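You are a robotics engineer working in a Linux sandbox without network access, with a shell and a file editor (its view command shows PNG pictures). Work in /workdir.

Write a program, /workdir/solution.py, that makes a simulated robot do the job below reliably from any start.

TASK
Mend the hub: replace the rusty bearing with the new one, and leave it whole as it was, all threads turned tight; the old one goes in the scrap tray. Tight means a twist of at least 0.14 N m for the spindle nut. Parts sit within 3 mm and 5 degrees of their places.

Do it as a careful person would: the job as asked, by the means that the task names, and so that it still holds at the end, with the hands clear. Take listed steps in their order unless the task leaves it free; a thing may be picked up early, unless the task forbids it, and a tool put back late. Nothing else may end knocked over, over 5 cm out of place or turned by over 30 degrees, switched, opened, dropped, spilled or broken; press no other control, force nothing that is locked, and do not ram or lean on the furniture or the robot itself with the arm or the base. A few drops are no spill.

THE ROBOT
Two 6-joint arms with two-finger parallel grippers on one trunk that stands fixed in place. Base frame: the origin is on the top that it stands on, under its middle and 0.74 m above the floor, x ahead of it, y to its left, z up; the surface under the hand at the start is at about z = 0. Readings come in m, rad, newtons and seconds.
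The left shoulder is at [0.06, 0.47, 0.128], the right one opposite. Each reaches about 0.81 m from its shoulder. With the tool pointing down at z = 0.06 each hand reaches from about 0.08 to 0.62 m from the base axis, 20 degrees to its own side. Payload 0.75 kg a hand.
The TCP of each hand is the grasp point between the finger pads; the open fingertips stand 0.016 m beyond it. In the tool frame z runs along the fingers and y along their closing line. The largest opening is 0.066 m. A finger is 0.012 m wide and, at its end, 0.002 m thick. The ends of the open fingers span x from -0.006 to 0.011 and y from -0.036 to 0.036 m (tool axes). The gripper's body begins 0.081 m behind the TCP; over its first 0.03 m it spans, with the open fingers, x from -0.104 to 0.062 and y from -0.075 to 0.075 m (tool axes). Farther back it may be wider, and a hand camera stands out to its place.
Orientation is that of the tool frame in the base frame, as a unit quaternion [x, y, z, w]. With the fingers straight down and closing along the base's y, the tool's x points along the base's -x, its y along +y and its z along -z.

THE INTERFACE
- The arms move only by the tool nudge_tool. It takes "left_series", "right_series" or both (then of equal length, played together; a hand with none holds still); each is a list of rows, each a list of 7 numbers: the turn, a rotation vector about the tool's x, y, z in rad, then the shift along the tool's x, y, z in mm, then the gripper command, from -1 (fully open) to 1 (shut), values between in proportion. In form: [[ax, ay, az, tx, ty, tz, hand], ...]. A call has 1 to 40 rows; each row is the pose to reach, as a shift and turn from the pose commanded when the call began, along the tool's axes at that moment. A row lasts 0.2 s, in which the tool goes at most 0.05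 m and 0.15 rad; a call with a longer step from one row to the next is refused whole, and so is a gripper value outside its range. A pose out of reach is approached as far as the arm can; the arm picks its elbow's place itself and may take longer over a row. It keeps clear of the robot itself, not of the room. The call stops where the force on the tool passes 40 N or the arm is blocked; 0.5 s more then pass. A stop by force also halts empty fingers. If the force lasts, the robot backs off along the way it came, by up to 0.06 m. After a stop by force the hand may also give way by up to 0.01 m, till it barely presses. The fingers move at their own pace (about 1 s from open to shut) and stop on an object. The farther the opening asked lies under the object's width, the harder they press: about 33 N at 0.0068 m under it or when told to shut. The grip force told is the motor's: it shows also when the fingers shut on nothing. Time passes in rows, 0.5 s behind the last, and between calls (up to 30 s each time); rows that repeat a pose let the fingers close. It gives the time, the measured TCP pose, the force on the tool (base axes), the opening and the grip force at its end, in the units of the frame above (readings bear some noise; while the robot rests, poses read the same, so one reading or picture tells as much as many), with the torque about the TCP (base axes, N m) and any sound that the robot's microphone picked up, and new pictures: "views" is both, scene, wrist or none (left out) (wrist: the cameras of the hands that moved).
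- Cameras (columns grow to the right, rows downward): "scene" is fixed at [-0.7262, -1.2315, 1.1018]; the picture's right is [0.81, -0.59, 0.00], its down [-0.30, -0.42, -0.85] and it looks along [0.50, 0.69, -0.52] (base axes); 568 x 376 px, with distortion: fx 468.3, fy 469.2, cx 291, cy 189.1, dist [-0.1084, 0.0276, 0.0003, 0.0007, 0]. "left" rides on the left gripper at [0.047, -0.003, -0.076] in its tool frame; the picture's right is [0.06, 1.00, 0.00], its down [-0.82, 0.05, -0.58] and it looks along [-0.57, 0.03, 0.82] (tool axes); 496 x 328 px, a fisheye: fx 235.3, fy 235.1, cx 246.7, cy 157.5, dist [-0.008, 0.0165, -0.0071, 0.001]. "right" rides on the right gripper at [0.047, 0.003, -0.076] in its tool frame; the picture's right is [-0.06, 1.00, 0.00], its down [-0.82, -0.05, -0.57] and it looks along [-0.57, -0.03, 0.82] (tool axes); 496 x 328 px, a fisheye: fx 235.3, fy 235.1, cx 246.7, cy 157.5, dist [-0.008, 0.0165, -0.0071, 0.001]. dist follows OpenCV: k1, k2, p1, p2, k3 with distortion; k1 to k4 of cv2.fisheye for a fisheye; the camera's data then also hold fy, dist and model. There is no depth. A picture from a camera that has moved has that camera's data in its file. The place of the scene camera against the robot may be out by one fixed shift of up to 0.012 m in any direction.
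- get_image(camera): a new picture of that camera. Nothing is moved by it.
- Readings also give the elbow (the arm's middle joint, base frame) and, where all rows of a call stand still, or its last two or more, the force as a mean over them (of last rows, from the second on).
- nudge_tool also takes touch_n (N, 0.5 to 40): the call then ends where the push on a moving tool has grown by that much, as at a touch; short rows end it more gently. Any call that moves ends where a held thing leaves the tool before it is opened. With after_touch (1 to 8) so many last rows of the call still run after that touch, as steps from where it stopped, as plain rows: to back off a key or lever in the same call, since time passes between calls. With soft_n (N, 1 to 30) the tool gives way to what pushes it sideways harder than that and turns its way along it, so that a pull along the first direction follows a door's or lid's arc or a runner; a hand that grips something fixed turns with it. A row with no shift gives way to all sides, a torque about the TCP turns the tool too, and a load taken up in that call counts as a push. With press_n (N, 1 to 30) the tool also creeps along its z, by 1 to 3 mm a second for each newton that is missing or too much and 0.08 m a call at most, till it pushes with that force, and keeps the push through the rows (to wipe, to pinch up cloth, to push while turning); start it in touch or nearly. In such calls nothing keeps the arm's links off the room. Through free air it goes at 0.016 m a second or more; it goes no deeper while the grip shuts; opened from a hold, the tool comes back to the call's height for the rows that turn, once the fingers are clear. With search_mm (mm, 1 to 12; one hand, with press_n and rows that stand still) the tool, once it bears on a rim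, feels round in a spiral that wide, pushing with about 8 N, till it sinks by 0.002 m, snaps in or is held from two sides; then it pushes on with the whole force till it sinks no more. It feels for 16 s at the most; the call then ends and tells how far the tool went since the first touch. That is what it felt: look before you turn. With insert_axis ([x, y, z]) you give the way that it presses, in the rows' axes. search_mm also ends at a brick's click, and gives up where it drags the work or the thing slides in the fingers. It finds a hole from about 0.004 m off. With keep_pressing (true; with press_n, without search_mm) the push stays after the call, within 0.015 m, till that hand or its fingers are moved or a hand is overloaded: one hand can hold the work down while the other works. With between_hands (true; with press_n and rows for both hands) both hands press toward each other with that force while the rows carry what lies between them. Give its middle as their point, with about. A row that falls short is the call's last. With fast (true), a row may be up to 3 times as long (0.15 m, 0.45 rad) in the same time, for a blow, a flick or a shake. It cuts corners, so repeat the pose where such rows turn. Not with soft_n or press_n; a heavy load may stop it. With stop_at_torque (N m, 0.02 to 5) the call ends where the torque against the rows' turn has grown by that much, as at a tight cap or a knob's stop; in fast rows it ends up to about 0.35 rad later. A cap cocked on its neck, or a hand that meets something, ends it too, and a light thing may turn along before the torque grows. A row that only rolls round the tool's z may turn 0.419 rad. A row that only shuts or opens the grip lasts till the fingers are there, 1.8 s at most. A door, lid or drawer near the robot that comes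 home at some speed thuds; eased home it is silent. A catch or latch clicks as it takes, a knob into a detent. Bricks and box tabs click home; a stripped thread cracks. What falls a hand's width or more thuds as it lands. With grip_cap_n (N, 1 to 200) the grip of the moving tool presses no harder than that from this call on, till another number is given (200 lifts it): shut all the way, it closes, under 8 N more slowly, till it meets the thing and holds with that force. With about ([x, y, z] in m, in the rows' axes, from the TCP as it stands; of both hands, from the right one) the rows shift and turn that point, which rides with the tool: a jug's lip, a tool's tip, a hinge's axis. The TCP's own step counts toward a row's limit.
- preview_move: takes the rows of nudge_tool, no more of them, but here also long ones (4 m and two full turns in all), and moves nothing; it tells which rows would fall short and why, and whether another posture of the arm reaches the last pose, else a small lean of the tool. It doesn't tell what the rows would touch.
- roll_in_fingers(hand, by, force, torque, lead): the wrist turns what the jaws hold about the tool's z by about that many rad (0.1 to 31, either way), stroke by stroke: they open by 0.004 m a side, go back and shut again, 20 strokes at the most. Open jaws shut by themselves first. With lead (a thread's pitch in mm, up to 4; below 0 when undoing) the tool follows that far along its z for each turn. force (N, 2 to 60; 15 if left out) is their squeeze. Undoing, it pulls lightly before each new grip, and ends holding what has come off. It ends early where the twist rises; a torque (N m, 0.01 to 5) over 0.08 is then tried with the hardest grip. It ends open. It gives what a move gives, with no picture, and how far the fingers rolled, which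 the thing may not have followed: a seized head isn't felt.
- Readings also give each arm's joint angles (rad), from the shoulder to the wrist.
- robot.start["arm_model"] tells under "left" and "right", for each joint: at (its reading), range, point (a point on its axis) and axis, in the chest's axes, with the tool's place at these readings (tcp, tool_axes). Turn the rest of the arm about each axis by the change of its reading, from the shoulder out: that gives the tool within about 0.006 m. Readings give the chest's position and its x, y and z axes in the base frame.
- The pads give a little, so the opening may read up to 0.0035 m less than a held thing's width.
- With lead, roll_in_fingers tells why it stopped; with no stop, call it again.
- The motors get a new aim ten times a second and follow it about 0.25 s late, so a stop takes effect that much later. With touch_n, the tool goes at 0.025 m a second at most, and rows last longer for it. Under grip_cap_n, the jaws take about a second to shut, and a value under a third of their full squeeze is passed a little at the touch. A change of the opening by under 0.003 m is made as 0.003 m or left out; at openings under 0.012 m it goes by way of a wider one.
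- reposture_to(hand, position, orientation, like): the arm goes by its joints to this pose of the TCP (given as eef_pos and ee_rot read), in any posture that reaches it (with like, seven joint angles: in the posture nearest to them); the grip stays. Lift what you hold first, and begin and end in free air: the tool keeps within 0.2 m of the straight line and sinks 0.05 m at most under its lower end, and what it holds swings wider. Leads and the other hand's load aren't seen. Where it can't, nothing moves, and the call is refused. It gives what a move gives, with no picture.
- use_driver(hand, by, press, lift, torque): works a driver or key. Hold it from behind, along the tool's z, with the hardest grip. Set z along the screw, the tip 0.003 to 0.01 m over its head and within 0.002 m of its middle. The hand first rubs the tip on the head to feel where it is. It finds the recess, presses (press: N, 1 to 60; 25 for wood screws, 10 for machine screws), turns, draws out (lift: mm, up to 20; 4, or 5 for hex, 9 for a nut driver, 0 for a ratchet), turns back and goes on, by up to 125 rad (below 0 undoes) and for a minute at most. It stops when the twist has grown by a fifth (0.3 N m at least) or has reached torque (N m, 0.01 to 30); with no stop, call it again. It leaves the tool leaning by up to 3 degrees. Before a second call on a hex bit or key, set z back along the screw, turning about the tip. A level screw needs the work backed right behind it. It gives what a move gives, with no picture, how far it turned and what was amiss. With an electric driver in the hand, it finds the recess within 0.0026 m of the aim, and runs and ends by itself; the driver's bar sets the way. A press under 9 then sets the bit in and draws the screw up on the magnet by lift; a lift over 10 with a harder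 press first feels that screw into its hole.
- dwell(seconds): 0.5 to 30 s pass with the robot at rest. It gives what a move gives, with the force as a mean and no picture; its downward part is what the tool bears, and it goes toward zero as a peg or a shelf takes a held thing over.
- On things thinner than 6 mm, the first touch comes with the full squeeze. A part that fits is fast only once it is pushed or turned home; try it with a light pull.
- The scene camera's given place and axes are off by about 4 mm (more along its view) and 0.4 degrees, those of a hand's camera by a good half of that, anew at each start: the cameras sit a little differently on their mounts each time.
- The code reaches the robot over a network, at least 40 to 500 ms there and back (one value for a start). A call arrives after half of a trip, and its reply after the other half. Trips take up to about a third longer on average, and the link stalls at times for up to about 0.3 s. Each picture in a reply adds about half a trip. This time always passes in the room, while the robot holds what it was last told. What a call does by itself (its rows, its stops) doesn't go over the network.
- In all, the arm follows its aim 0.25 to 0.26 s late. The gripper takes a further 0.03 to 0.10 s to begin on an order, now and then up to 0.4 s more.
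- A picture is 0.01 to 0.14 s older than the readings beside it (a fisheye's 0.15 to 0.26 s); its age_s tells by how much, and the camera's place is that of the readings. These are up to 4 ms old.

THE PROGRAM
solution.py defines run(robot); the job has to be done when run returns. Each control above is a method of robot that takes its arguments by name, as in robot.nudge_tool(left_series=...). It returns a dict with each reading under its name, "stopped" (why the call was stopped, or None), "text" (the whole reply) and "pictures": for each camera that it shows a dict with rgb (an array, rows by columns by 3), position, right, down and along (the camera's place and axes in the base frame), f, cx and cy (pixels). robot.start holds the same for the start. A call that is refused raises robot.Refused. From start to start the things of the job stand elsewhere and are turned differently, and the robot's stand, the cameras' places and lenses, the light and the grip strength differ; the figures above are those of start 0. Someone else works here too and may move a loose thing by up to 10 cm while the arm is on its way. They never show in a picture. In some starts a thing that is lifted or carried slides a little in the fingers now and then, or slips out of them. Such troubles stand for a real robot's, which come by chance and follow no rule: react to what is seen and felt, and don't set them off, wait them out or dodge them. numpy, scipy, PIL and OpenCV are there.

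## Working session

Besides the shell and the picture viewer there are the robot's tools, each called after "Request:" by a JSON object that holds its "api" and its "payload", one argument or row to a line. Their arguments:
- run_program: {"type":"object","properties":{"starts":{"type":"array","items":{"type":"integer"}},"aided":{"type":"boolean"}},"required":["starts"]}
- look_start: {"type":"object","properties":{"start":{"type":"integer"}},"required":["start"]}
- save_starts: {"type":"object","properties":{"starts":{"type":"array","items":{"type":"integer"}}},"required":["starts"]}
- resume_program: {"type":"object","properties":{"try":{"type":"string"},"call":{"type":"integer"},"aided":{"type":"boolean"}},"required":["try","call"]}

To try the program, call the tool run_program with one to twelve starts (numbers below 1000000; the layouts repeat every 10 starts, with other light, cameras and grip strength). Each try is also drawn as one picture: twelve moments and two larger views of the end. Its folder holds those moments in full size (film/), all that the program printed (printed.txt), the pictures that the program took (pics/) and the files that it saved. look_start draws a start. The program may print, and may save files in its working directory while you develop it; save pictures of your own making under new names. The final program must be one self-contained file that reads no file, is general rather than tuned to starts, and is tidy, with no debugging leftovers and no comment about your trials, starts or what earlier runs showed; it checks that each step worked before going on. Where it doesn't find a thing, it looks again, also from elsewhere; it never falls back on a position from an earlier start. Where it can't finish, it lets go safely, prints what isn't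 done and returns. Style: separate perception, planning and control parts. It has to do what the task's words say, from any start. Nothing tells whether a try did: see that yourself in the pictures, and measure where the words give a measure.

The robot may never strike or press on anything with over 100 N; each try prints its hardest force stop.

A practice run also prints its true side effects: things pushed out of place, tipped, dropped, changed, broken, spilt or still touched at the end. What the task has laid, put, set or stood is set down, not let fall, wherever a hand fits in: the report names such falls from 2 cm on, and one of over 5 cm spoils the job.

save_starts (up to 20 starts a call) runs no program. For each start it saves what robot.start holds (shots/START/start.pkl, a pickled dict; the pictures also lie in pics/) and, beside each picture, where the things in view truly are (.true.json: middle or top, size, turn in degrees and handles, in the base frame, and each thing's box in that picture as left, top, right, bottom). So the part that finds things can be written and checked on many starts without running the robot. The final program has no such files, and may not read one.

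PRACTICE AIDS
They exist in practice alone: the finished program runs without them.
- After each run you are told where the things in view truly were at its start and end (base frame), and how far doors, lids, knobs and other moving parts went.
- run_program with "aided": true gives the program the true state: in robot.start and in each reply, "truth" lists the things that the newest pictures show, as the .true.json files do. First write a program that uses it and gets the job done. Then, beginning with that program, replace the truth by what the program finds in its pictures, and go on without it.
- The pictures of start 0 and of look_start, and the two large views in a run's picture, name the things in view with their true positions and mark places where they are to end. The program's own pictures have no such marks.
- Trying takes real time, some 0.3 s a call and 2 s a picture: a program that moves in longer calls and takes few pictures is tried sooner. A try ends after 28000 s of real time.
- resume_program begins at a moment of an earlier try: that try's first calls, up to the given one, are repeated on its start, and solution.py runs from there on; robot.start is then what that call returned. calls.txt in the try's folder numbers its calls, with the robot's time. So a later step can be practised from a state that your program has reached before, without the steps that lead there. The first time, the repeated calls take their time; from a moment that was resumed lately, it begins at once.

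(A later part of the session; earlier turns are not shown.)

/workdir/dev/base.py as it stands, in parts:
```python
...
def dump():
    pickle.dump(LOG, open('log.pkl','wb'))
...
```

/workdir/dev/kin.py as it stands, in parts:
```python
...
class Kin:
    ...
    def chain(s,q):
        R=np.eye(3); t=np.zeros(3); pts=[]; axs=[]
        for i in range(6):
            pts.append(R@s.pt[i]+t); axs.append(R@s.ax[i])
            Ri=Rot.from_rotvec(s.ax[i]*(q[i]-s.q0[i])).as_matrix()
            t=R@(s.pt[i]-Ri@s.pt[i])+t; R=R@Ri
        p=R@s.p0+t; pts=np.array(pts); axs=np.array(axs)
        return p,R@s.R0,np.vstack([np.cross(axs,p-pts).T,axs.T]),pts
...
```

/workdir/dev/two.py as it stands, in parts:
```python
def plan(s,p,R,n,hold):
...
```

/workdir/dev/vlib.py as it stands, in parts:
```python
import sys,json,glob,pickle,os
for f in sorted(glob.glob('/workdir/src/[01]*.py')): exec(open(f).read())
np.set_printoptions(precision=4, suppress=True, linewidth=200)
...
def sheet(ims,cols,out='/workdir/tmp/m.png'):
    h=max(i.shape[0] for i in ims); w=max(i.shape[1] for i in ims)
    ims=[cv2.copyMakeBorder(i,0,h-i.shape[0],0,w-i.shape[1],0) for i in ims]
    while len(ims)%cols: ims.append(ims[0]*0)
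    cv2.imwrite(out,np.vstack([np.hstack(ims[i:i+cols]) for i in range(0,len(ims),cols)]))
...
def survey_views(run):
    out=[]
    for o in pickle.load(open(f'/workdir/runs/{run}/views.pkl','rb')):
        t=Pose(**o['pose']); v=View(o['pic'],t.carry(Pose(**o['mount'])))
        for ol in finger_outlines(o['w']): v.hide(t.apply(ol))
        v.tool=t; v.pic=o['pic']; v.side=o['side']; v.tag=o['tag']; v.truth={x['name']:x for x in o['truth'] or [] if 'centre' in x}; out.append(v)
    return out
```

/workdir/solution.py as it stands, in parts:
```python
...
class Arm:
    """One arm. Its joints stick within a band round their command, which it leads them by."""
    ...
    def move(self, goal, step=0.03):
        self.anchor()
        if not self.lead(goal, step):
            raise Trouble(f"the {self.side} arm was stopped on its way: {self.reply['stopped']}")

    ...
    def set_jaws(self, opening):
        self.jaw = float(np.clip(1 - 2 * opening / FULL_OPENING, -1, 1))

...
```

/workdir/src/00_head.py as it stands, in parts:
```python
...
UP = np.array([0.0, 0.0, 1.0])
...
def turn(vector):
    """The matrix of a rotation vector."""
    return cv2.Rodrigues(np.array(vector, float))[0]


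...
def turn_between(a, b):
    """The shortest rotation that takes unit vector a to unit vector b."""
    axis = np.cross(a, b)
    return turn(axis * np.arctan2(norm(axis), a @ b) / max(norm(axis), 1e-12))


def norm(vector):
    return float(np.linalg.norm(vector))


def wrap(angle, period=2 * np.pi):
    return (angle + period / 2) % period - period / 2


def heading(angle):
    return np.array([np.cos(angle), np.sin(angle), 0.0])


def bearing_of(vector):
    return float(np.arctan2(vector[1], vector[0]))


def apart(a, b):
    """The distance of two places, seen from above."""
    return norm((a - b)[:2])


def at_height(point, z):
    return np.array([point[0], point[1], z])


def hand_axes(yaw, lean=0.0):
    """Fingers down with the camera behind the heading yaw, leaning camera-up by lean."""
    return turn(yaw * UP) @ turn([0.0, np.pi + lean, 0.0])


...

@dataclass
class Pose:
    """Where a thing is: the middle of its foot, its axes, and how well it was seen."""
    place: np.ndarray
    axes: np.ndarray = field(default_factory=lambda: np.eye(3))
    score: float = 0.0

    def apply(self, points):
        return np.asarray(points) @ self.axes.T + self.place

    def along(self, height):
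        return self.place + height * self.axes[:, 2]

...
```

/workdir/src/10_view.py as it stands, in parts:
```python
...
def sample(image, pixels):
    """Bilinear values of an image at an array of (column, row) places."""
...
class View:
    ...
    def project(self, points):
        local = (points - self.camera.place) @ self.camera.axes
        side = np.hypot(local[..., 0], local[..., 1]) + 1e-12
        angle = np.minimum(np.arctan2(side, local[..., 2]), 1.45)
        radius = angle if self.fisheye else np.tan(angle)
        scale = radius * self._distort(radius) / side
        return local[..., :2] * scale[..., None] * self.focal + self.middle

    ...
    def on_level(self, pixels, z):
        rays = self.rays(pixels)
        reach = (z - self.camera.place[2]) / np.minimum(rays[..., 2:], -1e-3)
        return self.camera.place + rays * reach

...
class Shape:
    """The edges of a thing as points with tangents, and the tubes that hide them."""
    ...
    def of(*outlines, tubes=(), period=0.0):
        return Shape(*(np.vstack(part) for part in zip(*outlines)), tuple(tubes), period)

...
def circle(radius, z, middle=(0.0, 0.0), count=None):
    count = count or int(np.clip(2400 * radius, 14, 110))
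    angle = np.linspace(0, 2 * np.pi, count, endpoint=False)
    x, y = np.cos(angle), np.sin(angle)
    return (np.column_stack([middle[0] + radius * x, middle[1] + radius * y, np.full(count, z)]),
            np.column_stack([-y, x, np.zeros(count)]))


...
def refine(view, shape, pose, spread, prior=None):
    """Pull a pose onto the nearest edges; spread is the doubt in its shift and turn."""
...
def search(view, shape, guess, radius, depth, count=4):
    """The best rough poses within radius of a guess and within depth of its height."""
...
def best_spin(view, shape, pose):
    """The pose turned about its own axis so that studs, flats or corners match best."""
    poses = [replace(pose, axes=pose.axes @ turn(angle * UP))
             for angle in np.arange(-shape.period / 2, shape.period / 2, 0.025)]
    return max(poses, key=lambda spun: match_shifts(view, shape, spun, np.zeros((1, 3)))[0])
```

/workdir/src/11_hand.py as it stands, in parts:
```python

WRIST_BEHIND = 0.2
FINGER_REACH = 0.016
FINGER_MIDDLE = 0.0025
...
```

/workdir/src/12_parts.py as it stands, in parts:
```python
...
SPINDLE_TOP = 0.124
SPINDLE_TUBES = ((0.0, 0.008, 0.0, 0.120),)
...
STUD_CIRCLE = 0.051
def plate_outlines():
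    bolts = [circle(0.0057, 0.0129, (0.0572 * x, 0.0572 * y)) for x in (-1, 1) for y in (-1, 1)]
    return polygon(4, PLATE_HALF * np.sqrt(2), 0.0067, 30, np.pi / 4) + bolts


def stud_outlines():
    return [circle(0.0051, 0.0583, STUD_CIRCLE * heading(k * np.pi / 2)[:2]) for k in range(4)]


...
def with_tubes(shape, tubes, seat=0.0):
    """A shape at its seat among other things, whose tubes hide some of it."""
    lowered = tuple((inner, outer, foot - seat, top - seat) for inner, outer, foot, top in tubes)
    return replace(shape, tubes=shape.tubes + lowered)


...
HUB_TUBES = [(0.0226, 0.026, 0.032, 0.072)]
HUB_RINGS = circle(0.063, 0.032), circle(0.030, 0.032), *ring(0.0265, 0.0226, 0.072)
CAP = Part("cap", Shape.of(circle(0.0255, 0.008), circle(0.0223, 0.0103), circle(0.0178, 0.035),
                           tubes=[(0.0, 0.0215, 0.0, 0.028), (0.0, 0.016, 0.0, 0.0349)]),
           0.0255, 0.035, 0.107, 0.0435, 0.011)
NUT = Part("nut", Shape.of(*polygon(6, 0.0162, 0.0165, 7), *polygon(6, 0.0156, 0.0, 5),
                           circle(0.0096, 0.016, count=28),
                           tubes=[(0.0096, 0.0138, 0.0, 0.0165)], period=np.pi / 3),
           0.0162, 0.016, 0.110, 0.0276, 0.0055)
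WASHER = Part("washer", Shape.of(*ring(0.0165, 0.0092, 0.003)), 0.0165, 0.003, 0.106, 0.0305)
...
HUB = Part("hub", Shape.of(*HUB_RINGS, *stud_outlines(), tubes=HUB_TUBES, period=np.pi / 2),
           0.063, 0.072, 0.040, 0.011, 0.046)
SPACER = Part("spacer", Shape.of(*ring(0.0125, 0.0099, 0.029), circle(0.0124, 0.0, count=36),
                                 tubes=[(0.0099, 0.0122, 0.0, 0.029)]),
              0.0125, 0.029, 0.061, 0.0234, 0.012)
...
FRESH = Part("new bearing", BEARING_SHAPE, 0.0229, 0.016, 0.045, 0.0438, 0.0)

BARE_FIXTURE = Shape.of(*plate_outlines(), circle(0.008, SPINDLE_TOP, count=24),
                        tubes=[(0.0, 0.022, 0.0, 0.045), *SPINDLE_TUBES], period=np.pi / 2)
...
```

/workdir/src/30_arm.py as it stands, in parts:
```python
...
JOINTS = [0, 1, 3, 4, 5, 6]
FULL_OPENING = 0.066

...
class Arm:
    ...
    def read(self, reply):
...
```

View /workdir/tmp/m.png

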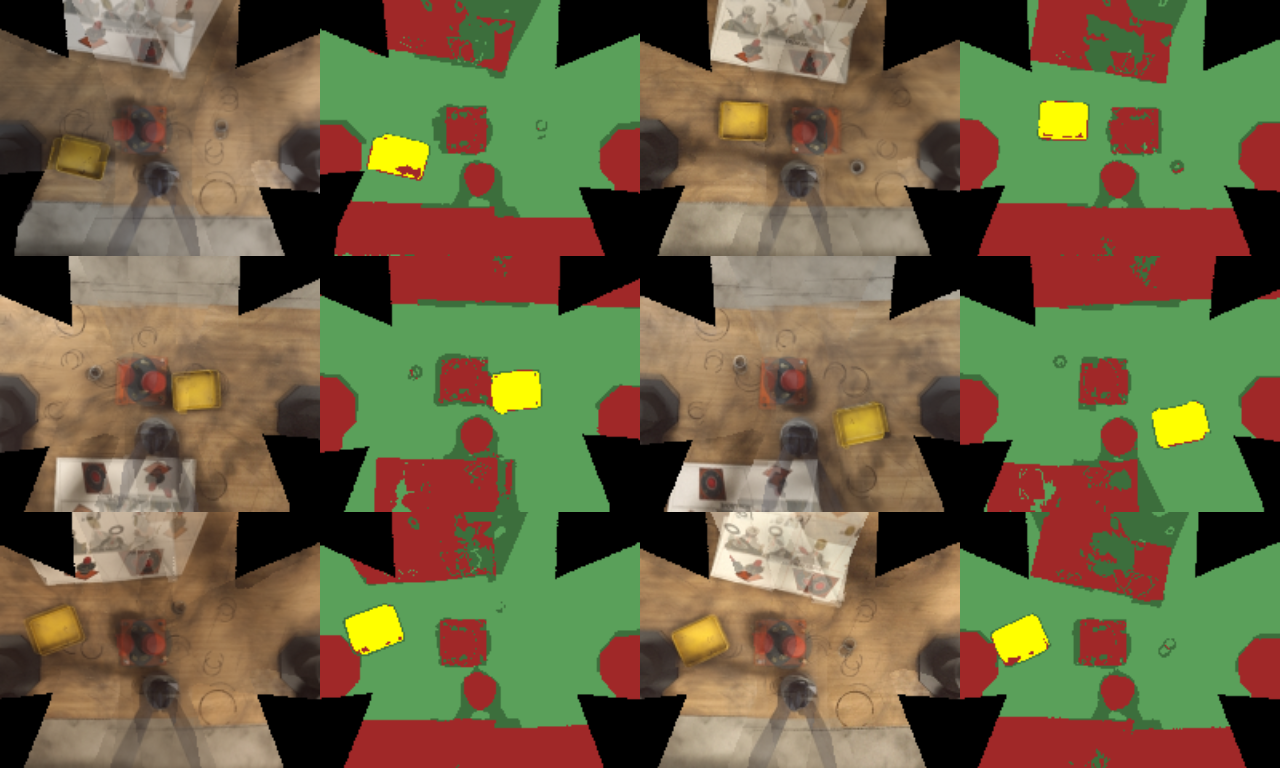

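```bash
cd /workdir; cat > src/13_find.py <<'E'


def fit(view, shape, guess, radius, depth, lean=0.01):
    """The best pose of a shape within radius of a guess and within depth of its height."""
    spread = np.r_[[2 * radius] * 2, max(depth, 0.0005) / 2, lean, lean, 0.2 if shape.period else 0.0]
    turns = [turn(spin * UP) for spin in np.arange(0, shape.period or 0.1, 0.13)]
    if lean > 0.045:
        turns += [turn(lean * heading(k * np.pi / 3)) @ spun for k in range(6) for spun in turns]
    rough = [pose for spun in turns
             for pose in search(view, shape, replace(guess, axes=guess.axes @ spun), radius, depth, 2)]
    fits = []
    for pose in sorted(rough, key=lambda pose: -pose.score)[:4]:
        prior = Pose(guess.place, turn_between(pose.axes[:, 2], guess.axes[:, 2]) @ pose.axes)
        fits.append(refine(view, shape, pose, spread, prior))
    return max(fits, key=lambda pose: pose.score)


def fit_hub(view, guess, radius, depth, lean=0.03, capped=False):
    """The hub by its rims, or with its cap on by flange and cap; then by its studs as well."""
    rims, tubes = HUB_RINGS, HUB_TUBES
    if capped:
        lift = CAP.seat - HUB.seat
        rims = *HUB_RINGS[:2], (CAP.shape.points + lift * UP, CAP.shape.tangents)
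        tubes = [(0.0, 0.026, 0.032, 0.072), (0.0, 0.0215, 0.0, 0.028 + lift)]
    whole = Shape.of(*rims, *stud_outlines(), tubes=tubes, period=np.pi / 2)
    pose = fit(view, Shape.of(*rims, tubes=tubes), guess, radius, depth, lean)
    spread = np.r_[[0.004] * 3, lean, lean, 0.1]
    return refine(view, whole, refine(view, whole, best_spin(view, whole, pose), spread), spread)


def fit_fixture(view, guess, radius, depth, lean=0.03):
    """The bare fixture: its plate first, then the spindle's tip, which shows how it leans."""
    plate = fit(view, BARE_PLATE, guess, radius, depth, min(lean, 0.04))
    tip = fit(view, SPINDLE_TIP, plate, 0.003 + 0.2 * lean, 0.0)
    leaning = turn_between(plate.axes[:, 2], unit(tip.along(SPINDLE_TOP) - plate.place))
    spread = np.r_[[0.004] * 3, 0.03, 0.03, 0.1]
    return refine(view, FIXTURE, replace(plate, axes=leaning @ plate.axes), spread)


def blobs(mask, least):
    """The cells of each patch of a mask that has some size, the largest first."""
    count, labels, stats, _ = cv2.connectedComponentsWithStats(mask.astype(np.uint8))
    order = sorted(range(1, count), key=lambda k: -stats[k, cv2.CC_STAT_AREA])
    return [np.argwhere(labels == k) for k in order if stats[k, cv2.CC_STAT_AREA] >= least]


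def find_capped_hub(view):
    """The hub under the red patch that looks most like it."""
    red = (view.chroma[..., 0] > 0.55) & (view.chroma[..., 1] < 0.4 * view.chroma[..., 0]) & (view.usable > 0)
    best = Pose(np.zeros(3))
    for cells in blobs(red, 150)[:3]:
        guess = Pose(at_height(view.on_level(cells.mean(axis=0)[::-1], CAP.seat + 0.025), HUB.seat))
        best = max(best, fit_hub(view, guess, 0.02, 0.015, 0.04, capped=True), key=lambda pose: pose.score)
    return best


def tint(view):
    """Each pixel's colour against that of the wooden bench top in this picture."""
    woody = (np.abs(view.chroma - [0.24, 0.33]) < [0.14, 0.16]).all(axis=2) & (view.usable > 0)
    return view.chroma - (np.median(view.chroma[woody], axis=0) if woody.sum() > 500 else [0.24, 0.33])


def find_loose(view, part, allowed):
    """Where a part may stand on the bench top, the likeliest place first."""
    shade = cv2.medianBlur(np.clip(view.bright, 0, 255).astype(np.uint8), 51)
    oddness = np.maximum(np.linalg.norm(tint(view), axis=2) / 0.2,
                         np.abs(np.log((view.bright + 5) / (shade + 5.0))) / 0.5)
    oddness = (np.minimum(oddness, 1) * view.usable).astype(np.float32)
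    above = sample(oddness, view.project(GRID + part.height / 2 * UP))
    size = part.radius / CELL
    patch = cv2.GaussianBlur(above, (0, 0), 0.6 * size) - cv2.GaussianBlur(above, (0, 0), 1.8 * size)
    peaks = np.argwhere((patch >= cv2.dilate(patch, np.ones((7, 7)))) & (patch > 0.08) & allowed)
    peaks = sorted(peaks, key=lambda cell: -patch[tuple(cell)])[:8]
    fits = [fit(view, part.shape, Pose(GRID[tuple(cell)]), 0.012, 0.012) for cell in peaks]
    return sorted(fits, key=lambda pose: -pose.score)


def find_tray(views):
    """The yellow tray's pose, with the share of its area that was seen as its score."""
    seen = yellow = np.zeros(GRID.shape[:2])
    for view in views:
        pixels = view.project(GRID + TRAY_HEIGHT * 0.8 * UP)
        usable, colour = sample(view.usable, pixels) > 0.99, sample(tint(view), pixels)
        seen, yellow = seen + usable, yellow + usable * (colour[..., 1] > 0.35) * (np.abs(colour[..., 0]) < 0.2)
    patches = blobs(closed(yellow > 0.45 * seen + 0.01, 0.01), 0.15 * TRAY_SIZE.prod() / CELL ** 2)
    if not patches:
        return Pose(np.zeros(3))
    middle, size, angle = cv2.minAreaRect(GRID[tuple(patches[0].T)][:, :2].astype(np.float32))
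    yaw = np.radians(angle) + (size[0] < size[1]) * np.pi / 2
    return Pose(np.r_[middle, 0.0], turn(yaw * UP), float(np.prod(size) / TRAY_SIZE.prod()))


def free_wood(views):
    """The cells of the bench top that most views show as bare wood, small specks left out."""
    seen = wood = np.zeros(GRID.shape[:2])
    for view in views:
        pixels = view.project(GRID)
        usable, colour = sample(view.usable, pixels) > 0.99, sample(tint(view), pixels)
        seen, wood = seen + usable, wood + usable * (np.abs(colour) < [0.12, 0.16]).all(axis=2)
    free = ~closed(wood <= 0.6 * seen, 0.01)
    for cells in blobs(~free, 1):
        free[tuple(cells.T)] = len(cells) * CELL ** 2 < 0.003
    return free


def closed(mask, radius):
    size = 2 * round(radius / CELL) + 1
    disc = cv2.getStructuringElement(cv2.MORPH_ELLIPSE, (size, size))
    return cv2.morphologyEx(mask.astype(np.uint8), cv2.MORPH_CLOSE, disc) > 0
E
python3 - <<'E'
s=open('/workdir/src/12_parts.py').read()
i=s.index('BARE_FIXTURE =')
s=s[:i]+'''FIXTURE_TUBES = [(0.0, 0.022, 0.0, 0.045), *SPINDLE_TUBES]
SPINDLE_TIP = Shape.of(circle(0.008, SPINDLE_TOP, count=24))
BARE_PLATE = Shape.of(*plate_outlines(), tubes=FIXTURE_TUBES, period=np.pi / 2)
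FIXTURE = Shape.of(*plate_outlines(), (SPINDLE_TIP.points, SPINDLE_TIP.tangents),
                   tubes=FIXTURE_TUBES, period=np.pi / 2)
PLATE_UNDER_HUB = with_tubes(BARE_PLATE, [(0.0, 0.064, 0.062, 0.072), (0.0, 0.027, 0.0, 0.14)])

TRAY_SIZE = np.array([0.14, 0.11])
TRAY_HEIGHT = 0.028
TRAY_FLOOR = 0.004

CELL = 0.005
GRID = np.stack(np.meshgrid(np.arange(-0.25, 0.55, CELL), np.arange(-0.5, 0.5, CELL), [0.0],
                            indexing="ij"), axis=-1)[:, :, 0]
'''
open('/workdir/src/12_parts.py','w').write(s)
s=open('/workdir/src/00_head.py').read()
s=s.replace('''def wrap(''','''def unit(vector):
    return vector / norm(vector)


def wrap(''')
open('/workdir/src/00_head.py','w').write(s)
E
cat > src/20_plan.py <<'E'


# ---------------------------------------------------------------- planning

TALL = 0.3
STUD_YAW = 1.4
STUD_LEAN = 0.49
STUD_OPENING = 0.024
PAD = np.array([FINGER_MIDDLE, 0.0, 0.007])
HUB_LIFT = SPINDLE_TOP - HUB.seat + 0.016


def hand_points(opening):
    """Points in the tool frame that outline the fingers and the foot of the gripper's body."""
    body = [[x, y, -0.081] for x in np.linspace(-0.104, 0.062, 6) for y in np.linspace(-0.075, 0.075, 5)]
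    fingers = [[FINGER_MIDDLE, side * (opening / 2 + out), z]
               for side in (-1, 1) for out, z in ((0.003, FINGER_REACH), (0.015, -0.01), (0.028, -0.04))]
    return np.array(body + fingers)


def grasp_over(foot, tips, yaw):
    """The hand with its fingers down round an axis, their tips at some height over its foot."""
    axes = hand_axes(yaw)
    return Pose(foot + (tips + FINGER_REACH) * UP - FINGER_MIDDLE * axes[:, 0], axes)


def leaning(arm, place):
    """The hand leaning out to its own side, where its camera looks straight down."""
    return Pose(np.asarray(place, float), hand_axes(arm.outward * STUD_YAW, STUD_LEAN))


def stud_grasp(arm, hub, angle):
    """The hand on that stud of a hub which lies nearest to a heading, seen from the left hand."""
    angle = angle + wrap(hub.yaw - angle, np.pi / 2)
    stud = hub.place + arm.outward * STUD_CIRCLE * heading(angle) + HUB.grip * UP
    return leaning(arm, stud - leaning(arm, stud).axes @ PAD)


def tray_cells(tray, margin=0.0):
    return (np.abs((GRID - tray.place) @ tray.axes)[..., :2] < TRAY_SIZE / 2 + margin).all(axis=2)


def cells_round(place, radius):
    return np.linalg.norm((GRID - place)[..., :2], axis=2) < radius


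def shortfall(value, wanted):
    return np.maximum(wanted - value, 0.0)


class Planner:
    """Finds room on the bench for parts and hands. Posts are (place, radius, height)."""

    LEVELS = np.array([0.001, 0.04, 0.08, 0.105, 0.15])

    def __init__(self, free, axis, tray, posts):
        low = cells_round(axis, 0.125) | tray_cells(tray, 0.03)
        heights = np.where(free, 0.0, np.where(low, TRAY_HEIGHT, TALL))
        heights[tray_cells(tray)] = TRAY_HEIGHT
        for place, radius, height in [(np.zeros(3), 0.04, TALL), (axis, 0.012, SPINDLE_TOP), *posts]:
            heights = np.maximum(heights, height * cells_round(place, radius))
        self.axis = axis
        self.distances = CELL * np.array([cv2.distanceTransform((heights < level).astype(np.uint8), cv2.DIST_L2, 5)
                                          for level in self.LEVELS])
        self.spots = GRID[::2, ::2][self.distances[0, ::2, ::2] > 0.025]

    def room(self, points):
        """How far each point is from the nearest thing that stands higher than it."""
        cells = np.round((points - GRID[0, 0])[..., :2] / CELL).astype(int)
        cells = np.clip(cells, 0, np.array(GRID.shape[:2]) - 1)
        level = np.maximum(np.searchsorted(self.LEVELS, points[..., 2] - 0.005) - 1, 0)
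        return self.distances[level, cells[..., 0], cells[..., 1]]

    def hand_room(self, pose, opening, shifts=np.zeros((1, 3))):
        return self.room(pose.apply(hand_points(opening)) + shifts[:, None]).min(axis=1)

    def best_yaw(self, arm, foot, tips, opening, flats=None):
        """The hand's yaw with the most room round a place; on a nut, one that meets its flats."""
        facing = arm.chain.facing(foot)
        yaws = facing + np.radians(np.arange(-135, 136, 15))
        if flats is not None:
            yaws = yaws + wrap(flats - np.pi / 2 - yaws, np.pi / 3)
        return min(yaws, key=lambda yaw: 0.003 * abs(yaw - facing)
                   + shortfall(self.hand_room(grasp_over(foot, tips, yaw), opening)[0], 0.035))

    def parking(self, arm, part):
        """A free spot near the spindle where this arm can set a small part down."""
        hands = [grasp_over(np.zeros(3), part.grip, yaw) for yaw in np.arange(-np.pi, np.pi, np.pi / 6)]
        room = np.max([self.hand_room(hand, FULL_OPENING, self.spots) for hand in hands], axis=0)
        out = np.linalg.norm((self.spots - arm.chain.shoulder)[:, :2], axis=1)
        lacks = (2 * shortfall(self.room(self.spots), part.radius + 0.03) + shortfall(room, 0.02)
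                 + shortfall(out, 0.2) + shortfall(-out, -0.47))
        return self.spots[np.argmin(10 * lacks + np.linalg.norm(self.spots - self.axis, axis=1))]

    def hub_parking(self, arms, hub):
        """A free spot that both hands reach with the hub, and the heading of the studs to hold."""
        choices = []
        for angle in np.arange(-4, 5) * np.pi / 2 + hub.yaw:
            if abs(angle - np.pi / 2) > 1.0:
                continue
            lacks = 2 * shortfall(self.room(self.spots), HUB.radius + 0.02)
            strain = np.zeros(len(self.spots))
            for arm in arms:
                hand = stud_grasp(arm, replace(hub, place=np.zeros(3)), angle)
                wrist = hand.along(-WRIST_BEHIND) + (HUB.seat + HUB_LIFT) * UP
                reach = np.linalg.norm(self.spots + wrist - arm.chain.shoulder, axis=1)
                lacks += shortfall(self.hand_room(hand, STUD_OPENING, self.spots), 0.02) + shortfall(-reach, -0.57)
                strain = np.maximum(strain, reach)
            cost = 10 * lacks + strain + np.linalg.norm(self.spots - self.axis, axis=1)
            choices.append((cost.min(), self.spots[cost.argmin()], angle))
        return min(choices, key=lambda choice: choice[0])[1:]
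E
sed -i 's/^FULL_OPENING = 0.066$//' src/30_arm.py; sed -i 's/^WRIST_BEHIND = 0.2/FULL_OPENING = 0.066\nWRIST_BEHIND = 0.2/' src/11_hand.py
sed -i 's#src/\[01\]\*#src/[012]*#' dev/vlib.py
cat > tmp/g3.py <<'E'
exec(open('/workdir/dev/vlib.py').read())
from types import SimpleNamespace as NS
import time
def mk(sg):
    sh=np.array([.06,.47*sg,.128]); return NS(outward=sg,chain=NS(shoulder=sh,facing=lambda p:bearing_of(p-sh)))
arms=[mk(1),mk(-1)]
ims=[]
for s in (0,1,2,3,7,8):
    V=survey_views(f'030_start{s}')
    for side in('left','right'):
        c=[v for v in V if v.side==side and v.tag=='close'][0]; q=find_capped_hub(c); F=turn_between(q.axes[:,2],UP); axis=np.array([*c.truth['four-stud hub']['centre'][:2],0])
        sh=axis+.04*UP-(c.tool.place+F@(q.place-c.tool.place))
        for v in V:
            if v.side==side: v.camera=Pose(v.tool.place+sh+F@(v.camera.place-v.tool.place),F@v.camera.axes)
    V=[v for v in V if v.tag!='close']; T={}
    for v in V: T.update(v.truth)
    free=free_wood(V); tray=find_tray(V); print(s,'tray',tray.place-T['scrap tray']['centre'],tray.score)
    allowed=cv2.dilate(free.astype(np.uint8),np.ones((5,5)))>0; t=time.time()
    F=[]
    for v in V:
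        f=find_loose(v,FRESH,allowed); F+=f; print('   ',v.side,v.tag,[(round(p.score,2),round(apart(p.place,np.array(T['new bearing']['centre']))*1000)) for p in f])
    b=max(F,key=lambda p:p.score); print('   t',time.time()-t)
    posts=[(b.place,.035,.016)]
    hub=Pose(axis,turn(np.pi/4*UP))
    spot,angle=Planner(free,axis,tray,posts).hub_parking(arms,hub); print('   hub',spot,np.degrees(angle))
    posts+=[(spot,.07,.075),(axis,.063,.1),(axis,.028,.145)]
    near=arms[int(axis[1]<0)]
    for part in(CAP,NUT,WASHER,SPACER):
        P=Planner(free,axis,tray,posts); p=P.parking(near,part); y=P.best_yaw(near,p,part.grip,.066); print('   ',part.name,p,round(np.degrees(y)),P.room(p),P.hand_room(grasp_over(p,part.grip,y),.066)); posts.append((p,part.radius,part.height))
    P=Planner(free,axis,tray,posts)
    m=np.zeros(GRID.shape,np.uint8)+np.uint8(40)
    for k in range(5): m[P.distances[k]==0]=[(200,200,0),(0,200,0),(0,200,200),(0,100,255),(0,0,200)][k]
    for a in arms:
        for p in stud_grasp(a,Pose(spot,hub.axes),angle).apply(hand_points(.024)): c=np.round((p-GRID[0,0])/CELL).astype(int); m[c[0],c[1]]=255
    ims.append(cv2.resize(m[::-1,::-1],None,fx=2,fy=2,interpolation=0))
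sheet(ims,3)
E
python3 tmp/g3.py
```

```text
0 tray [ 0.0034 -0.0093 -0.014 ] 1.2480406997083286
    left outer [(0.17, 286), (0.16, 553)]
    right outer [(0.57, 19), (0.15, 116), (0.15, 236), (0.14, 291), (0.14, 350), (0.1, 163), (0.1, 333)]
    left inner [(0.21, 556), (0.2, 328), (0.18, 339), (0.16, 631), (0.14, 305), (0.14, 431)]
    right inner [(0.64, 6), (0.19, 401), (0.19, 313), (0.14, 163), (0.14, 240), (0.13, 355), (0.13, 206), (0.13, 282)]
   t 0.42658209800720215
   hub [ 0.07 -0.11  0.  ] 45.0
    cap [0.19 0.18 0.  ] 69 0.06 [0.02]
    nut [0.26 0.17 0.  ] -131 0.045984495 [0.005]
    washer [0.17 0.25 0.  ] -33 0.0479535 [0.029]
    spacer [0.25 0.23 0.  ] -127 0.045984495 [0.026]
1 tray [ 0.006  0.002 -0.014] 1.142857033710977
    left outer [(0.23, 295), (0.13, 670)]
    right outer [(0.52, 12), (0.16, 478), (0.14, 482), (0.12, 343), (0.12, 240)]
    left inner [(0.12, 500), (0.12, 668), (0.11, 346), (0.11, 450), (0.09, 550)]
    right inner [(0.63, 3), (0.23, 145), (0.22, 340), (0.18, 258), (0.17, 493), (0.17, 118), (0.14, 351), (0.07, 244)]
   t 0.3637270927429199
   hub [0.02 0.14 0.  ] 45.0
    cap [ 0.13 -0.19  0.  ] 1 0.056968994 [0.005]
    nut [ 0.21 -0.19  0.  ] -43 0.055 [0.02]
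    washer [ 0.17 -0.25  0.  ] 93 0.046953496 [0.035]
    spacer [ 0.08 -0.24  0.  ] 85 0.045984495 [0.025]
2 tray [-0.0053 -0.0009 -0.014 ] 1.1176442175129886
    left outer [(0.63, 8), (0.19, 448), (0.14, 306), (0.12, 258), (0.11, 272)]
    right outer [(0.19, 600), (0.14, 625), (0.12, 512), (0.12, 564), (0.11, 315)]
    left inner [(0.63, 10), (0.22, 166), (0.22, 512), (0.18, 191), (0.18, 287), (0.16, 235), (0.13, 181), (0.12, 376)]
    right inner [(0.22, 359), (0.14, 565), (0.11, 475), (0.1, 528), (0.09, 399), (0.06, 448)]
   t 0.4339144229888916
   hub [0.32 0.03 0.  ] 45.0
    cap [0.09 0.19 0.  ] -144 0.055984497 [0.018]
    nut [0.27 0.17 0.  ] -55 0.050984494 [0.01]
    washer [0.13 0.25 0.  ] -87 0.046953496 [0.026]
    spacer [0.02 0.2  0.  ] 7 0.045984495 [0.025]
3 tray [ 0.0027  0.0064 -0.014 ] 1.306846873077316
    left outer [(0.56, 15), (0.26, 336), (0.14, 309), (0.11, 234), (0.09, 237)]
    right outer [(0.2, 660), (0.19, 602), (0.17, 522), (0.15, 744), (0.12, 297)]
    left inner [(0.69, 4), (0.2, 143), (0.18, 346), (0.17, 232), (0.17, 180), (0.16, 286), (0.12, 354), (0.08, 559)]
    right inner [(0.19, 613), (0.17, 482), (0.17, 552), (0.15, 528), (0.13, 461), (0.13, 110), (0.12, 717)]
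   t 0.42635560035705566
   hub [ 0.22 -0.11  0.  ] 45.0
    cap [0.12 0.19 0.  ] 12 0.065 [0.011]
    nut [0.05 0.17 0.  ] -212 0.0479535 [0.025]
    washer [0.16 0.25 0.  ] -96 0.046953496 [0.03]
    spacer [0.06 0.23 0.  ] -60 0.045984495 [0.029]
7 tray [ 0.0018  0.0015 -0.014 ] 1.1373195285664064
    left outer [(0.2, 402), (0.17, 297), (0.15, 453), (0.11, 561)]
    right outer [(0.48, 20), (0.15, 213), (0.15, 101), (0.14, 307), (0.12, 239), (0.11, 273)]
    left inner [(0.56, 2), (0.22, 286), (0.15, 363), (0.15, 170), (0.11, 280), (0.1, 420)]
    right inner [(0.59, 4), (0.15, 406), (0.15, 308), (0.14, 251), (0.13, 372), (0.11, 177), (0.1, 278)]
   t 0.41584157943725586
   hub [ 0.15 -0.15  0.  ] 135.0
    cap [0.09 0.18 0.  ] -84 0.06 [0.]
    nut [0.19 0.18 0.  ] 69 0.05793799 [0.02]
    washer [0.01 0.17 0.  ] 21 0.055984497 [0.021]
    spacer [0.04 0.23 0.  ] -80 0.045984495 [0.029]
8 tray [ 0.0109  0.0023 -0.014 ] 1.1687641329782836
    left outer [(0.15, 313), (0.14, 546), (0.14, 371), (0.09, 693)]
    right outer [(0.69, 21), (0.16, 148), (0.15, 77), (0.13, 211), (0.13, 153), (0.12, 289), (0.11, 375), (0.1, 175)]
    left inner [(0.15, 384), (0.14, 318), (0.14, 506), (0.12, 443), (0.09, 419)]
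    right inner [(0.64, 2), (0.28, 409), (0.26, 163), (0.17, 155), (0.15, 232), (0.13, 196)]
   t 0.4181559085845947
   hub [-0.01  0.15  0.  ] 45.0
    cap [0.23 0.19 0.  ] -194 0.053937998 [0.021]
    nut [0.02 0.26 0.  ] -101 0.045984495 [0.021]
    washer [0.25 0.34 0.  ] -124 0.046953496 [0.021]
    spacer [0.08 0.21 0.  ] -161 0.035968997 [0.029]
```

View /workdir/tmp/m.png

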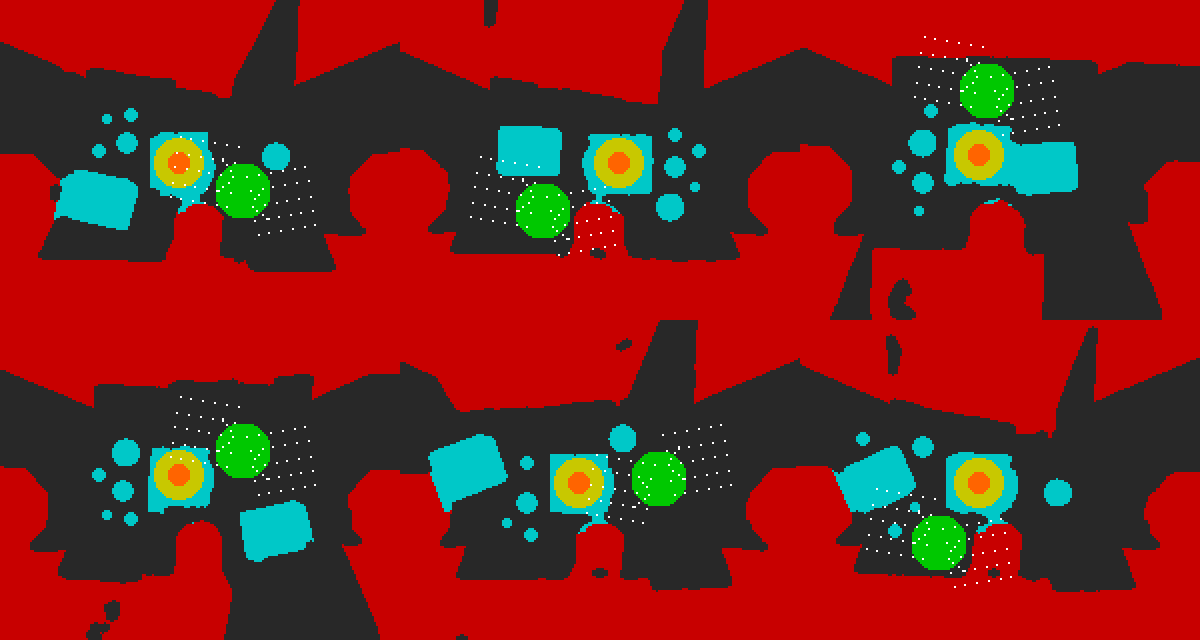

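```bash
cd /workdir; cat > dev/s2.py <<'E'
import pickle
def run(robot):
    L,R=arms=[Arm(robot,s) for s in('left','right')]; out=[]
    def snap(tag):
        r=robot.get_image(camera='right'); a=R
        out.append(dict(tag=tag,side=a.side,pic=r['pictures'][a.side],pose=a.pose,mount=a.mount,w=a.opening,truth=r.get('truth'),other=L.pose))
        print(tag,L.pose.place,L.angles.round(2),R.angles.round(2))
    L.move(Pose(np.array([.2,.3,.35]),hand_axes(0)))
    R.move(Pose(np.array([.17,-.3,.33]),hand_axes(1.57)))
    R.move(Pose(np.array([.17,-.2,.33]),hand_axes(1.57,-1.0)))
    L.set_jaws(.024)
    L.move(Pose(np.array([.17,.06,.26]),hand_axes(0))); snap('side')
    L.move(Pose(np.array([.17,.1,.26]),hand_axes(-1.57))); snap('back')
    L.move(Pose(np.array([.17,-.02,.35]),hand_axes(-1.57,-1.5))); snap('tip')
    pickle.dump([{k:(vars(v) if isinstance(v,Pose) else v) for k,v in o.items()} for o in out],open('views.pkl','wb'))
E
cat src/*.py dev/s2.py > solution.py; python3 -c "import solution"
```

```text
(no output)
```

Request:
{"api": "run_program", "payload": {
  "starts": [2],
  "aided": true
}}

```text
start 2: the program ran to its end; ended at 21 s after 9 calls; force stops 0; side effects: none; picture: runs/031_start2/film.png
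truly, at the start (base frame, m): new bearing middle [0.181, 0.196, 0.008], turned 2.0 degrees; four-stud hub middle [0.16, 0.05, 0.076], turned 90.0 degrees; red grease cap middle [0.16, 0.05, 0.125], turned 90.0 degrees; scrap tray top [0.132, -0.114, 0.004], turned 97.0 degrees
truly, at the end (base frame, m): new bearing middle [0.181, 0.196, 0.008], turned 2.0 degrees; four-stud hub middle [0.16, 0.05, 0.076], turned 90.0 degrees; red grease cap middle [0.16, 0.05, 0.125], turned 90.0 degrees; scrap tray top [0.132, -0.114, 0.004], turned 97.0 degrees; scrap tray middle [0.132, -0.114, 0.014], turned 97.0 degrees
side [0.1738 0.0627 0.2557] [1.3  0.24 1.16 0.   1.75 1.3 ] [ 0.74 -0.7   2.13  0.79  1.06 -0.99]
back [0.1692 0.0978 0.2596] [ 1.28  0.1   1.34  0.    1.7  -0.29] [ 0.74 -0.7   2.13  0.79  1.06 -0.99]
tip [ 0.1726 -0.0166  0.3512] [ 1.2  -0.15  1.95  1.96  0.38 -2.03] [ 0.74 -0.7   2.13  0.79  1.06 -0.99]
```

```bash
cd /workdir; cat > tmp/g4.py <<'E'
exec(open('/workdir/dev/vlib.py').read())
run=sorted(glob.glob('/workdir/runs/*'))[-1].split('/')[-1]
V=survey_views(run); O=pickle.load(open(f'/workdir/runs/{run}/views.pkl','rb')); ims=[]
for v,o in zip(V,O):
    t=Pose(**o['other']); im=cv2.resize((255*(v.pic['rgb'][:,:,::-1]/255.)**.5).astype(np.uint8),None,fx=2,fy=2,interpolation=cv2.INTER_CUBIC)
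    if v.tag=='side': P=[[x,0,z] for x in np.arange(-.12,.081,.02) for z in np.arange(-.2,.021,.02)]
    elif v.tag=='back': P=[[-.06,y,z] for y in np.arange(-.08,.081,.02) for z in np.arange(-.2,.021,.02)]
    else: P=[[x,y,-.1] for x in np.arange(-.12,.081,.02) for y in np.arange(-.08,.081,.02)]
    for p,u in zip(P,v.project(t.apply(P))):
        cv2.circle(im,tuple(int(x*2) for x in u),2,(0,0,255) if (np.abs(p)<1e-6).sum()>=(2 if v.tag=='side' else 1) else (0,255,0),-1)
    ims.append(im[:520,260:730])
sheet(ims,3)
E
python3 tmp/g4.py
```

```text
(no output)
```

View /workdir/tmp/m.png

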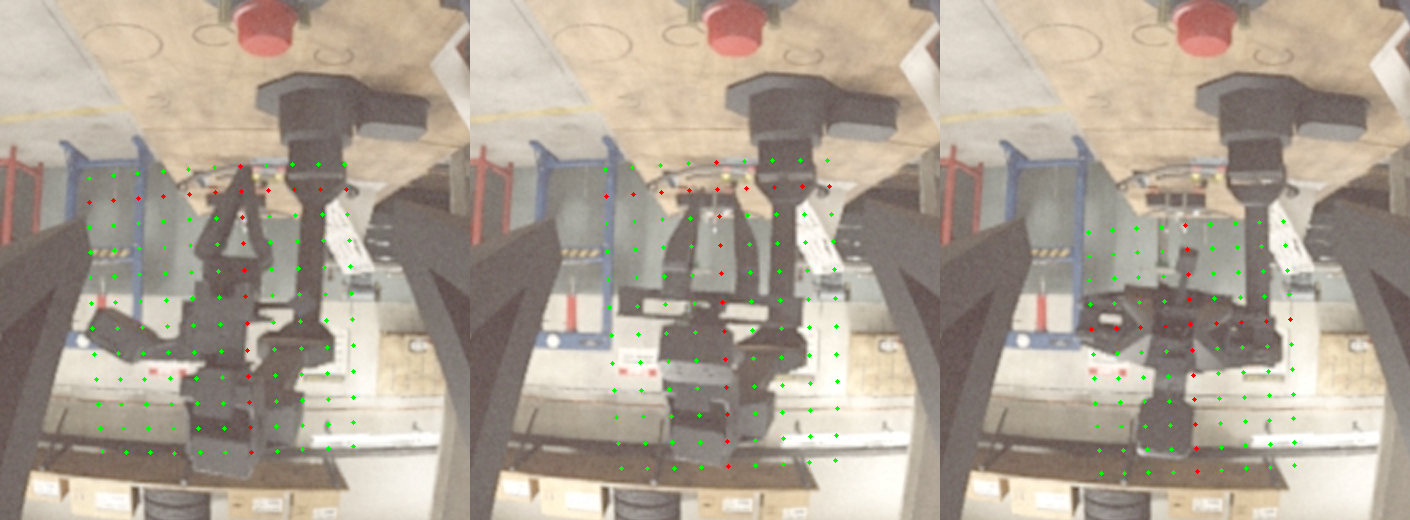

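```bash
cd /workdir
python3 - <<'E'
s=open('/workdir/src/20_plan.py').read()
a=s.index('    """Points in the tool frame that outline'); b=s.index('def grasp_over')
s=s[:a]+'''    """Points in the tool frame that outline the fingers, their rail, the cameras and the wrist."""
    half = [[FINGER_MIDDLE, opening / 2 + 0.003, FINGER_REACH], [0.062, 0.015, -0.07]]
    half += [[x * width, opening / 2 + out, z] for x in (-1, 1) for width, out, z in
             ((0.014, 0.015, -0.01), (0.028, 0.028, -0.045))]
    half += [[x, y, -0.075] for x in (-0.03, 0.0, 0.03) for y in (0.025, 0.05, 0.075)]
    half += [[x, y, z] for x, z in ((-0.104, -0.085), (-0.085, -0.085), (-0.06, -0.1), (-0.104, -0.115))
             for y in (0.0, 0.024)]
    half += [[x, 0.035, z] for x in (-0.035, 0.035) for z in (-0.13, -0.17, -0.21)]
    return np.vstack([half, np.array(half) * [1, -1, 1]])


'''+s[b:]
s=s.replace('''        self.distances = CELL * np.array([cv2.distanceTransform((heights < level).astype(np.uint8), cv2.DIST_L2, 5)
                                          for level in self.LEVELS])
''','''        self.distances = np.array([distance_to(heights >= level) - distance_to(heights < level)
                                   for level in self.LEVELS])
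''')
s=s.replace('''def shortfall(''','''def distance_to(cells):
    return CELL * cv2.distanceTransform((~cells).astype(np.uint8), cv2.DIST_L2, 5)


def shortfall(''')
s=s.replace('''            lacks = 2 * shortfall(self.room(self.spots), HUB.radius + 0.02)
''','''            lacks = shortfall(self.room(self.spots), HUB.radius + 0.015)
''')
s=s.replace("shortfall(self.hand_room(hand, STUD_OPENING, self.spots), 0.02) + shortfall(-reach, -0.57)","shortfall(self.hand_room(hand, STUD_OPENING, self.spots), 0.02) + shortfall(-reach, -0.575)")
s=s.replace('''            cost = 10 * lacks + strain + np.linalg.norm(self.spots - self.axis, axis=1)
            choices.append((cost.min(), self.spots[cost.argmin()], angle))
        return min(choices, key=lambda choice: choice[0])[1:]''','''            cost = 30 * lacks + strain + np.linalg.norm(self.spots - self.axis, axis=1)
            choices.append(HubPlan(self.spots[cost.argmin()], angle, cost.min()))
        return min(choices, key=lambda plan: plan.cost)''')
s=s.replace('''class Planner:''','''@dataclass
class HubPlan:
    """Where the hub waits, the heading of the stud that the left hand takes, and how awkward that is."""
    spot: np.ndarray
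    angle: float
    cost: float


class Planner:''')
s=s.replace('"""A free spot that both hands reach with the hub, and the heading of the studs to hold."""','"""A free spot that both hands reach with the hub."""')
s=s.replace("shortfall(room, 0.02)","shortfall(room, 0.03)")
open('/workdir/src/20_plan.py','w').write(s)
s=open('/workdir/tmp/g3.py').read()
s=s.replace("spot,angle=Planner(free,axis,tray,posts).hub_parking(arms,hub); print('   hub',spot,np.degrees(angle))","""h1=Planner(free,axis,tray,posts).hub_parking(arms,hub); h2=Planner(free,axis,tray,[]).hub_parking(arms,hub); print('   hub',h1,h2); h=h1 if h1.cost<h2.cost+.1 else h2; spot,angle=h.spot,h.angle""").replace("print('   ',v.side,v.tag,[","(v.side,v.tag,[").replace("==0]=[","<=0]=[")
open('/workdir/tmp/g3.py','w').write(s)
E
python3 tmp/g3.py
```

```text
0 tray [ 0.0034 -0.0093 -0.014 ] 1.2480406997083286
   t 0.4509162902832031
   hub HubPlan(spot=array([ 0.23, -0.11,  0.  ]), angle=np.float64(2.356194490192345), cost=np.float64(0.7416003396992177)) HubPlan(spot=array([ 0.14, -0.12,  0.  ]), angle=np.float64(0.7853981633974483), cost=np.float64(0.7017430674908067))
    cap [0.26 0.13 0.  ] -180 0.056968994 [0.03]
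    nut [0.18 0.2  0.  ] 39 0.07689149 [0.031]
    washer [0.24 0.23 0.  ] 52 0.050937995 [0.033]
    spacer [0.19 0.28 0.  ] -56 0.055999994 [0.029]
1 tray [ 0.006  0.002 -0.014] 1.142857033710977
   t 0.34411120414733887
   hub HubPlan(spot=array([0.04, 0.18, 0.  ]), angle=np.float64(2.356194490192345), cost=np.float64(1.3603977279652182)) HubPlan(spot=array([0.04, 0.18, 0.  ]), angle=np.float64(2.356194490192345), cost=np.float64(1.3603977279652182))
    cap [ 0.14 -0.2   0.  ] 58 0.065 [0.03]
    nut [ 0.22 -0.21  0.  ] -2 0.055984497 [0.031]
    washer [ 0.12 -0.27  0.  ] 73 0.0479535 [0.046]
    spacer [ 0.22 -0.27  0.  ] 96 0.044999998 [0.033]
2 tray [-0.0053 -0.0009 -0.014 ] 1.1176442175129886
   t 0.39441728591918945
   hub HubPlan(spot=array([ 0.27, -0.11,  0.  ]), angle=np.float64(0.7853981633974483), cost=np.float64(0.8849054933531749)) HubPlan(spot=array([ 0.27, -0.11,  0.  ]), angle=np.float64(0.7853981633974483), cost=np.float64(0.8849054933531749))
    cap [0.29 0.13 0.  ] 49 0.059922494 [0.029]
    nut [0.08 0.18 0.  ] -221 0.0479535 [0.029]
    washer [0.01 0.18 0.  ] -25 0.055 [0.03]
    spacer [0.09 0.24 0.  ] -83 0.045984495 [0.029]
3 tray [ 0.0027  0.0064 -0.014 ] 1.306846873077316
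   t 0.3941915035247803
   hub HubPlan(spot=array([ 0.19, -0.11,  0.  ]), angle=np.float64(0.7853981633974483), cost=np.float64(0.7022677476581649)) HubPlan(spot=array([ 0.19, -0.11,  0.  ]), angle=np.float64(0.7853981633974483), cost=np.float64(0.7022677476581649))
    cap [0.09 0.19 0.  ] -99 0.065 [0.035]
    nut [0.02 0.16 0.  ] 8 0.050937995 [0.025]
    washer [0.16 0.26 0.  ] -80 0.06095349 [0.027]
    spacer [0.29 0.16 0.  ] -188 0.043937996 [0.032]
7 tray [ 0.0018  0.0015 -0.014 ] 1.1373195285664064
   t 0.38383007049560547
   hub HubPlan(spot=array([ 0.14, -0.12,  0.  ]), angle=np.float64(0.7853981633974483), cost=np.float64(0.7017430674908067)) HubPlan(spot=array([ 0.23, -0.1 ,  0.  ]), angle=np.float64(2.356194490192345), cost=np.float64(0.6945383693799984))
    cap [0.06 0.18 0.  ] -90 0.061968993 [0.032]
    nut [0.22 0.18 0.  ] 74 0.061968993 [0.027]
    washer [-0.01  0.16  0.  ] 2 0.0479535 [0.03]
    spacer [0.05 0.25 0.  ] -78 0.045984495 [0.033]
8 tray [ 0.0109  0.0023 -0.014 ] 1.1687641329782836
   t 0.4201512336730957
   hub HubPlan(spot=array([ 0.2 , -0.14,  0.  ]), angle=np.float64(2.356194490192345), cost=np.float64(1.7058850553068239)) HubPlan(spot=array([ 0.14, -0.17,  0.  ]), angle=np.float64(2.356194490192345), cost=np.float64(0.7828892371607132))
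    cap [0.03 0.16 0.  ] -6 0.05793799 [0.029]
    nut [0.22 0.18 0.  ] -76 0.053937998 [0.02]
    washer [0.04 0.23 0.  ] -125 0.045984495 [0.025]
    spacer [0.   0.27 0.  ] -32 0.041999996 [0.027]
```

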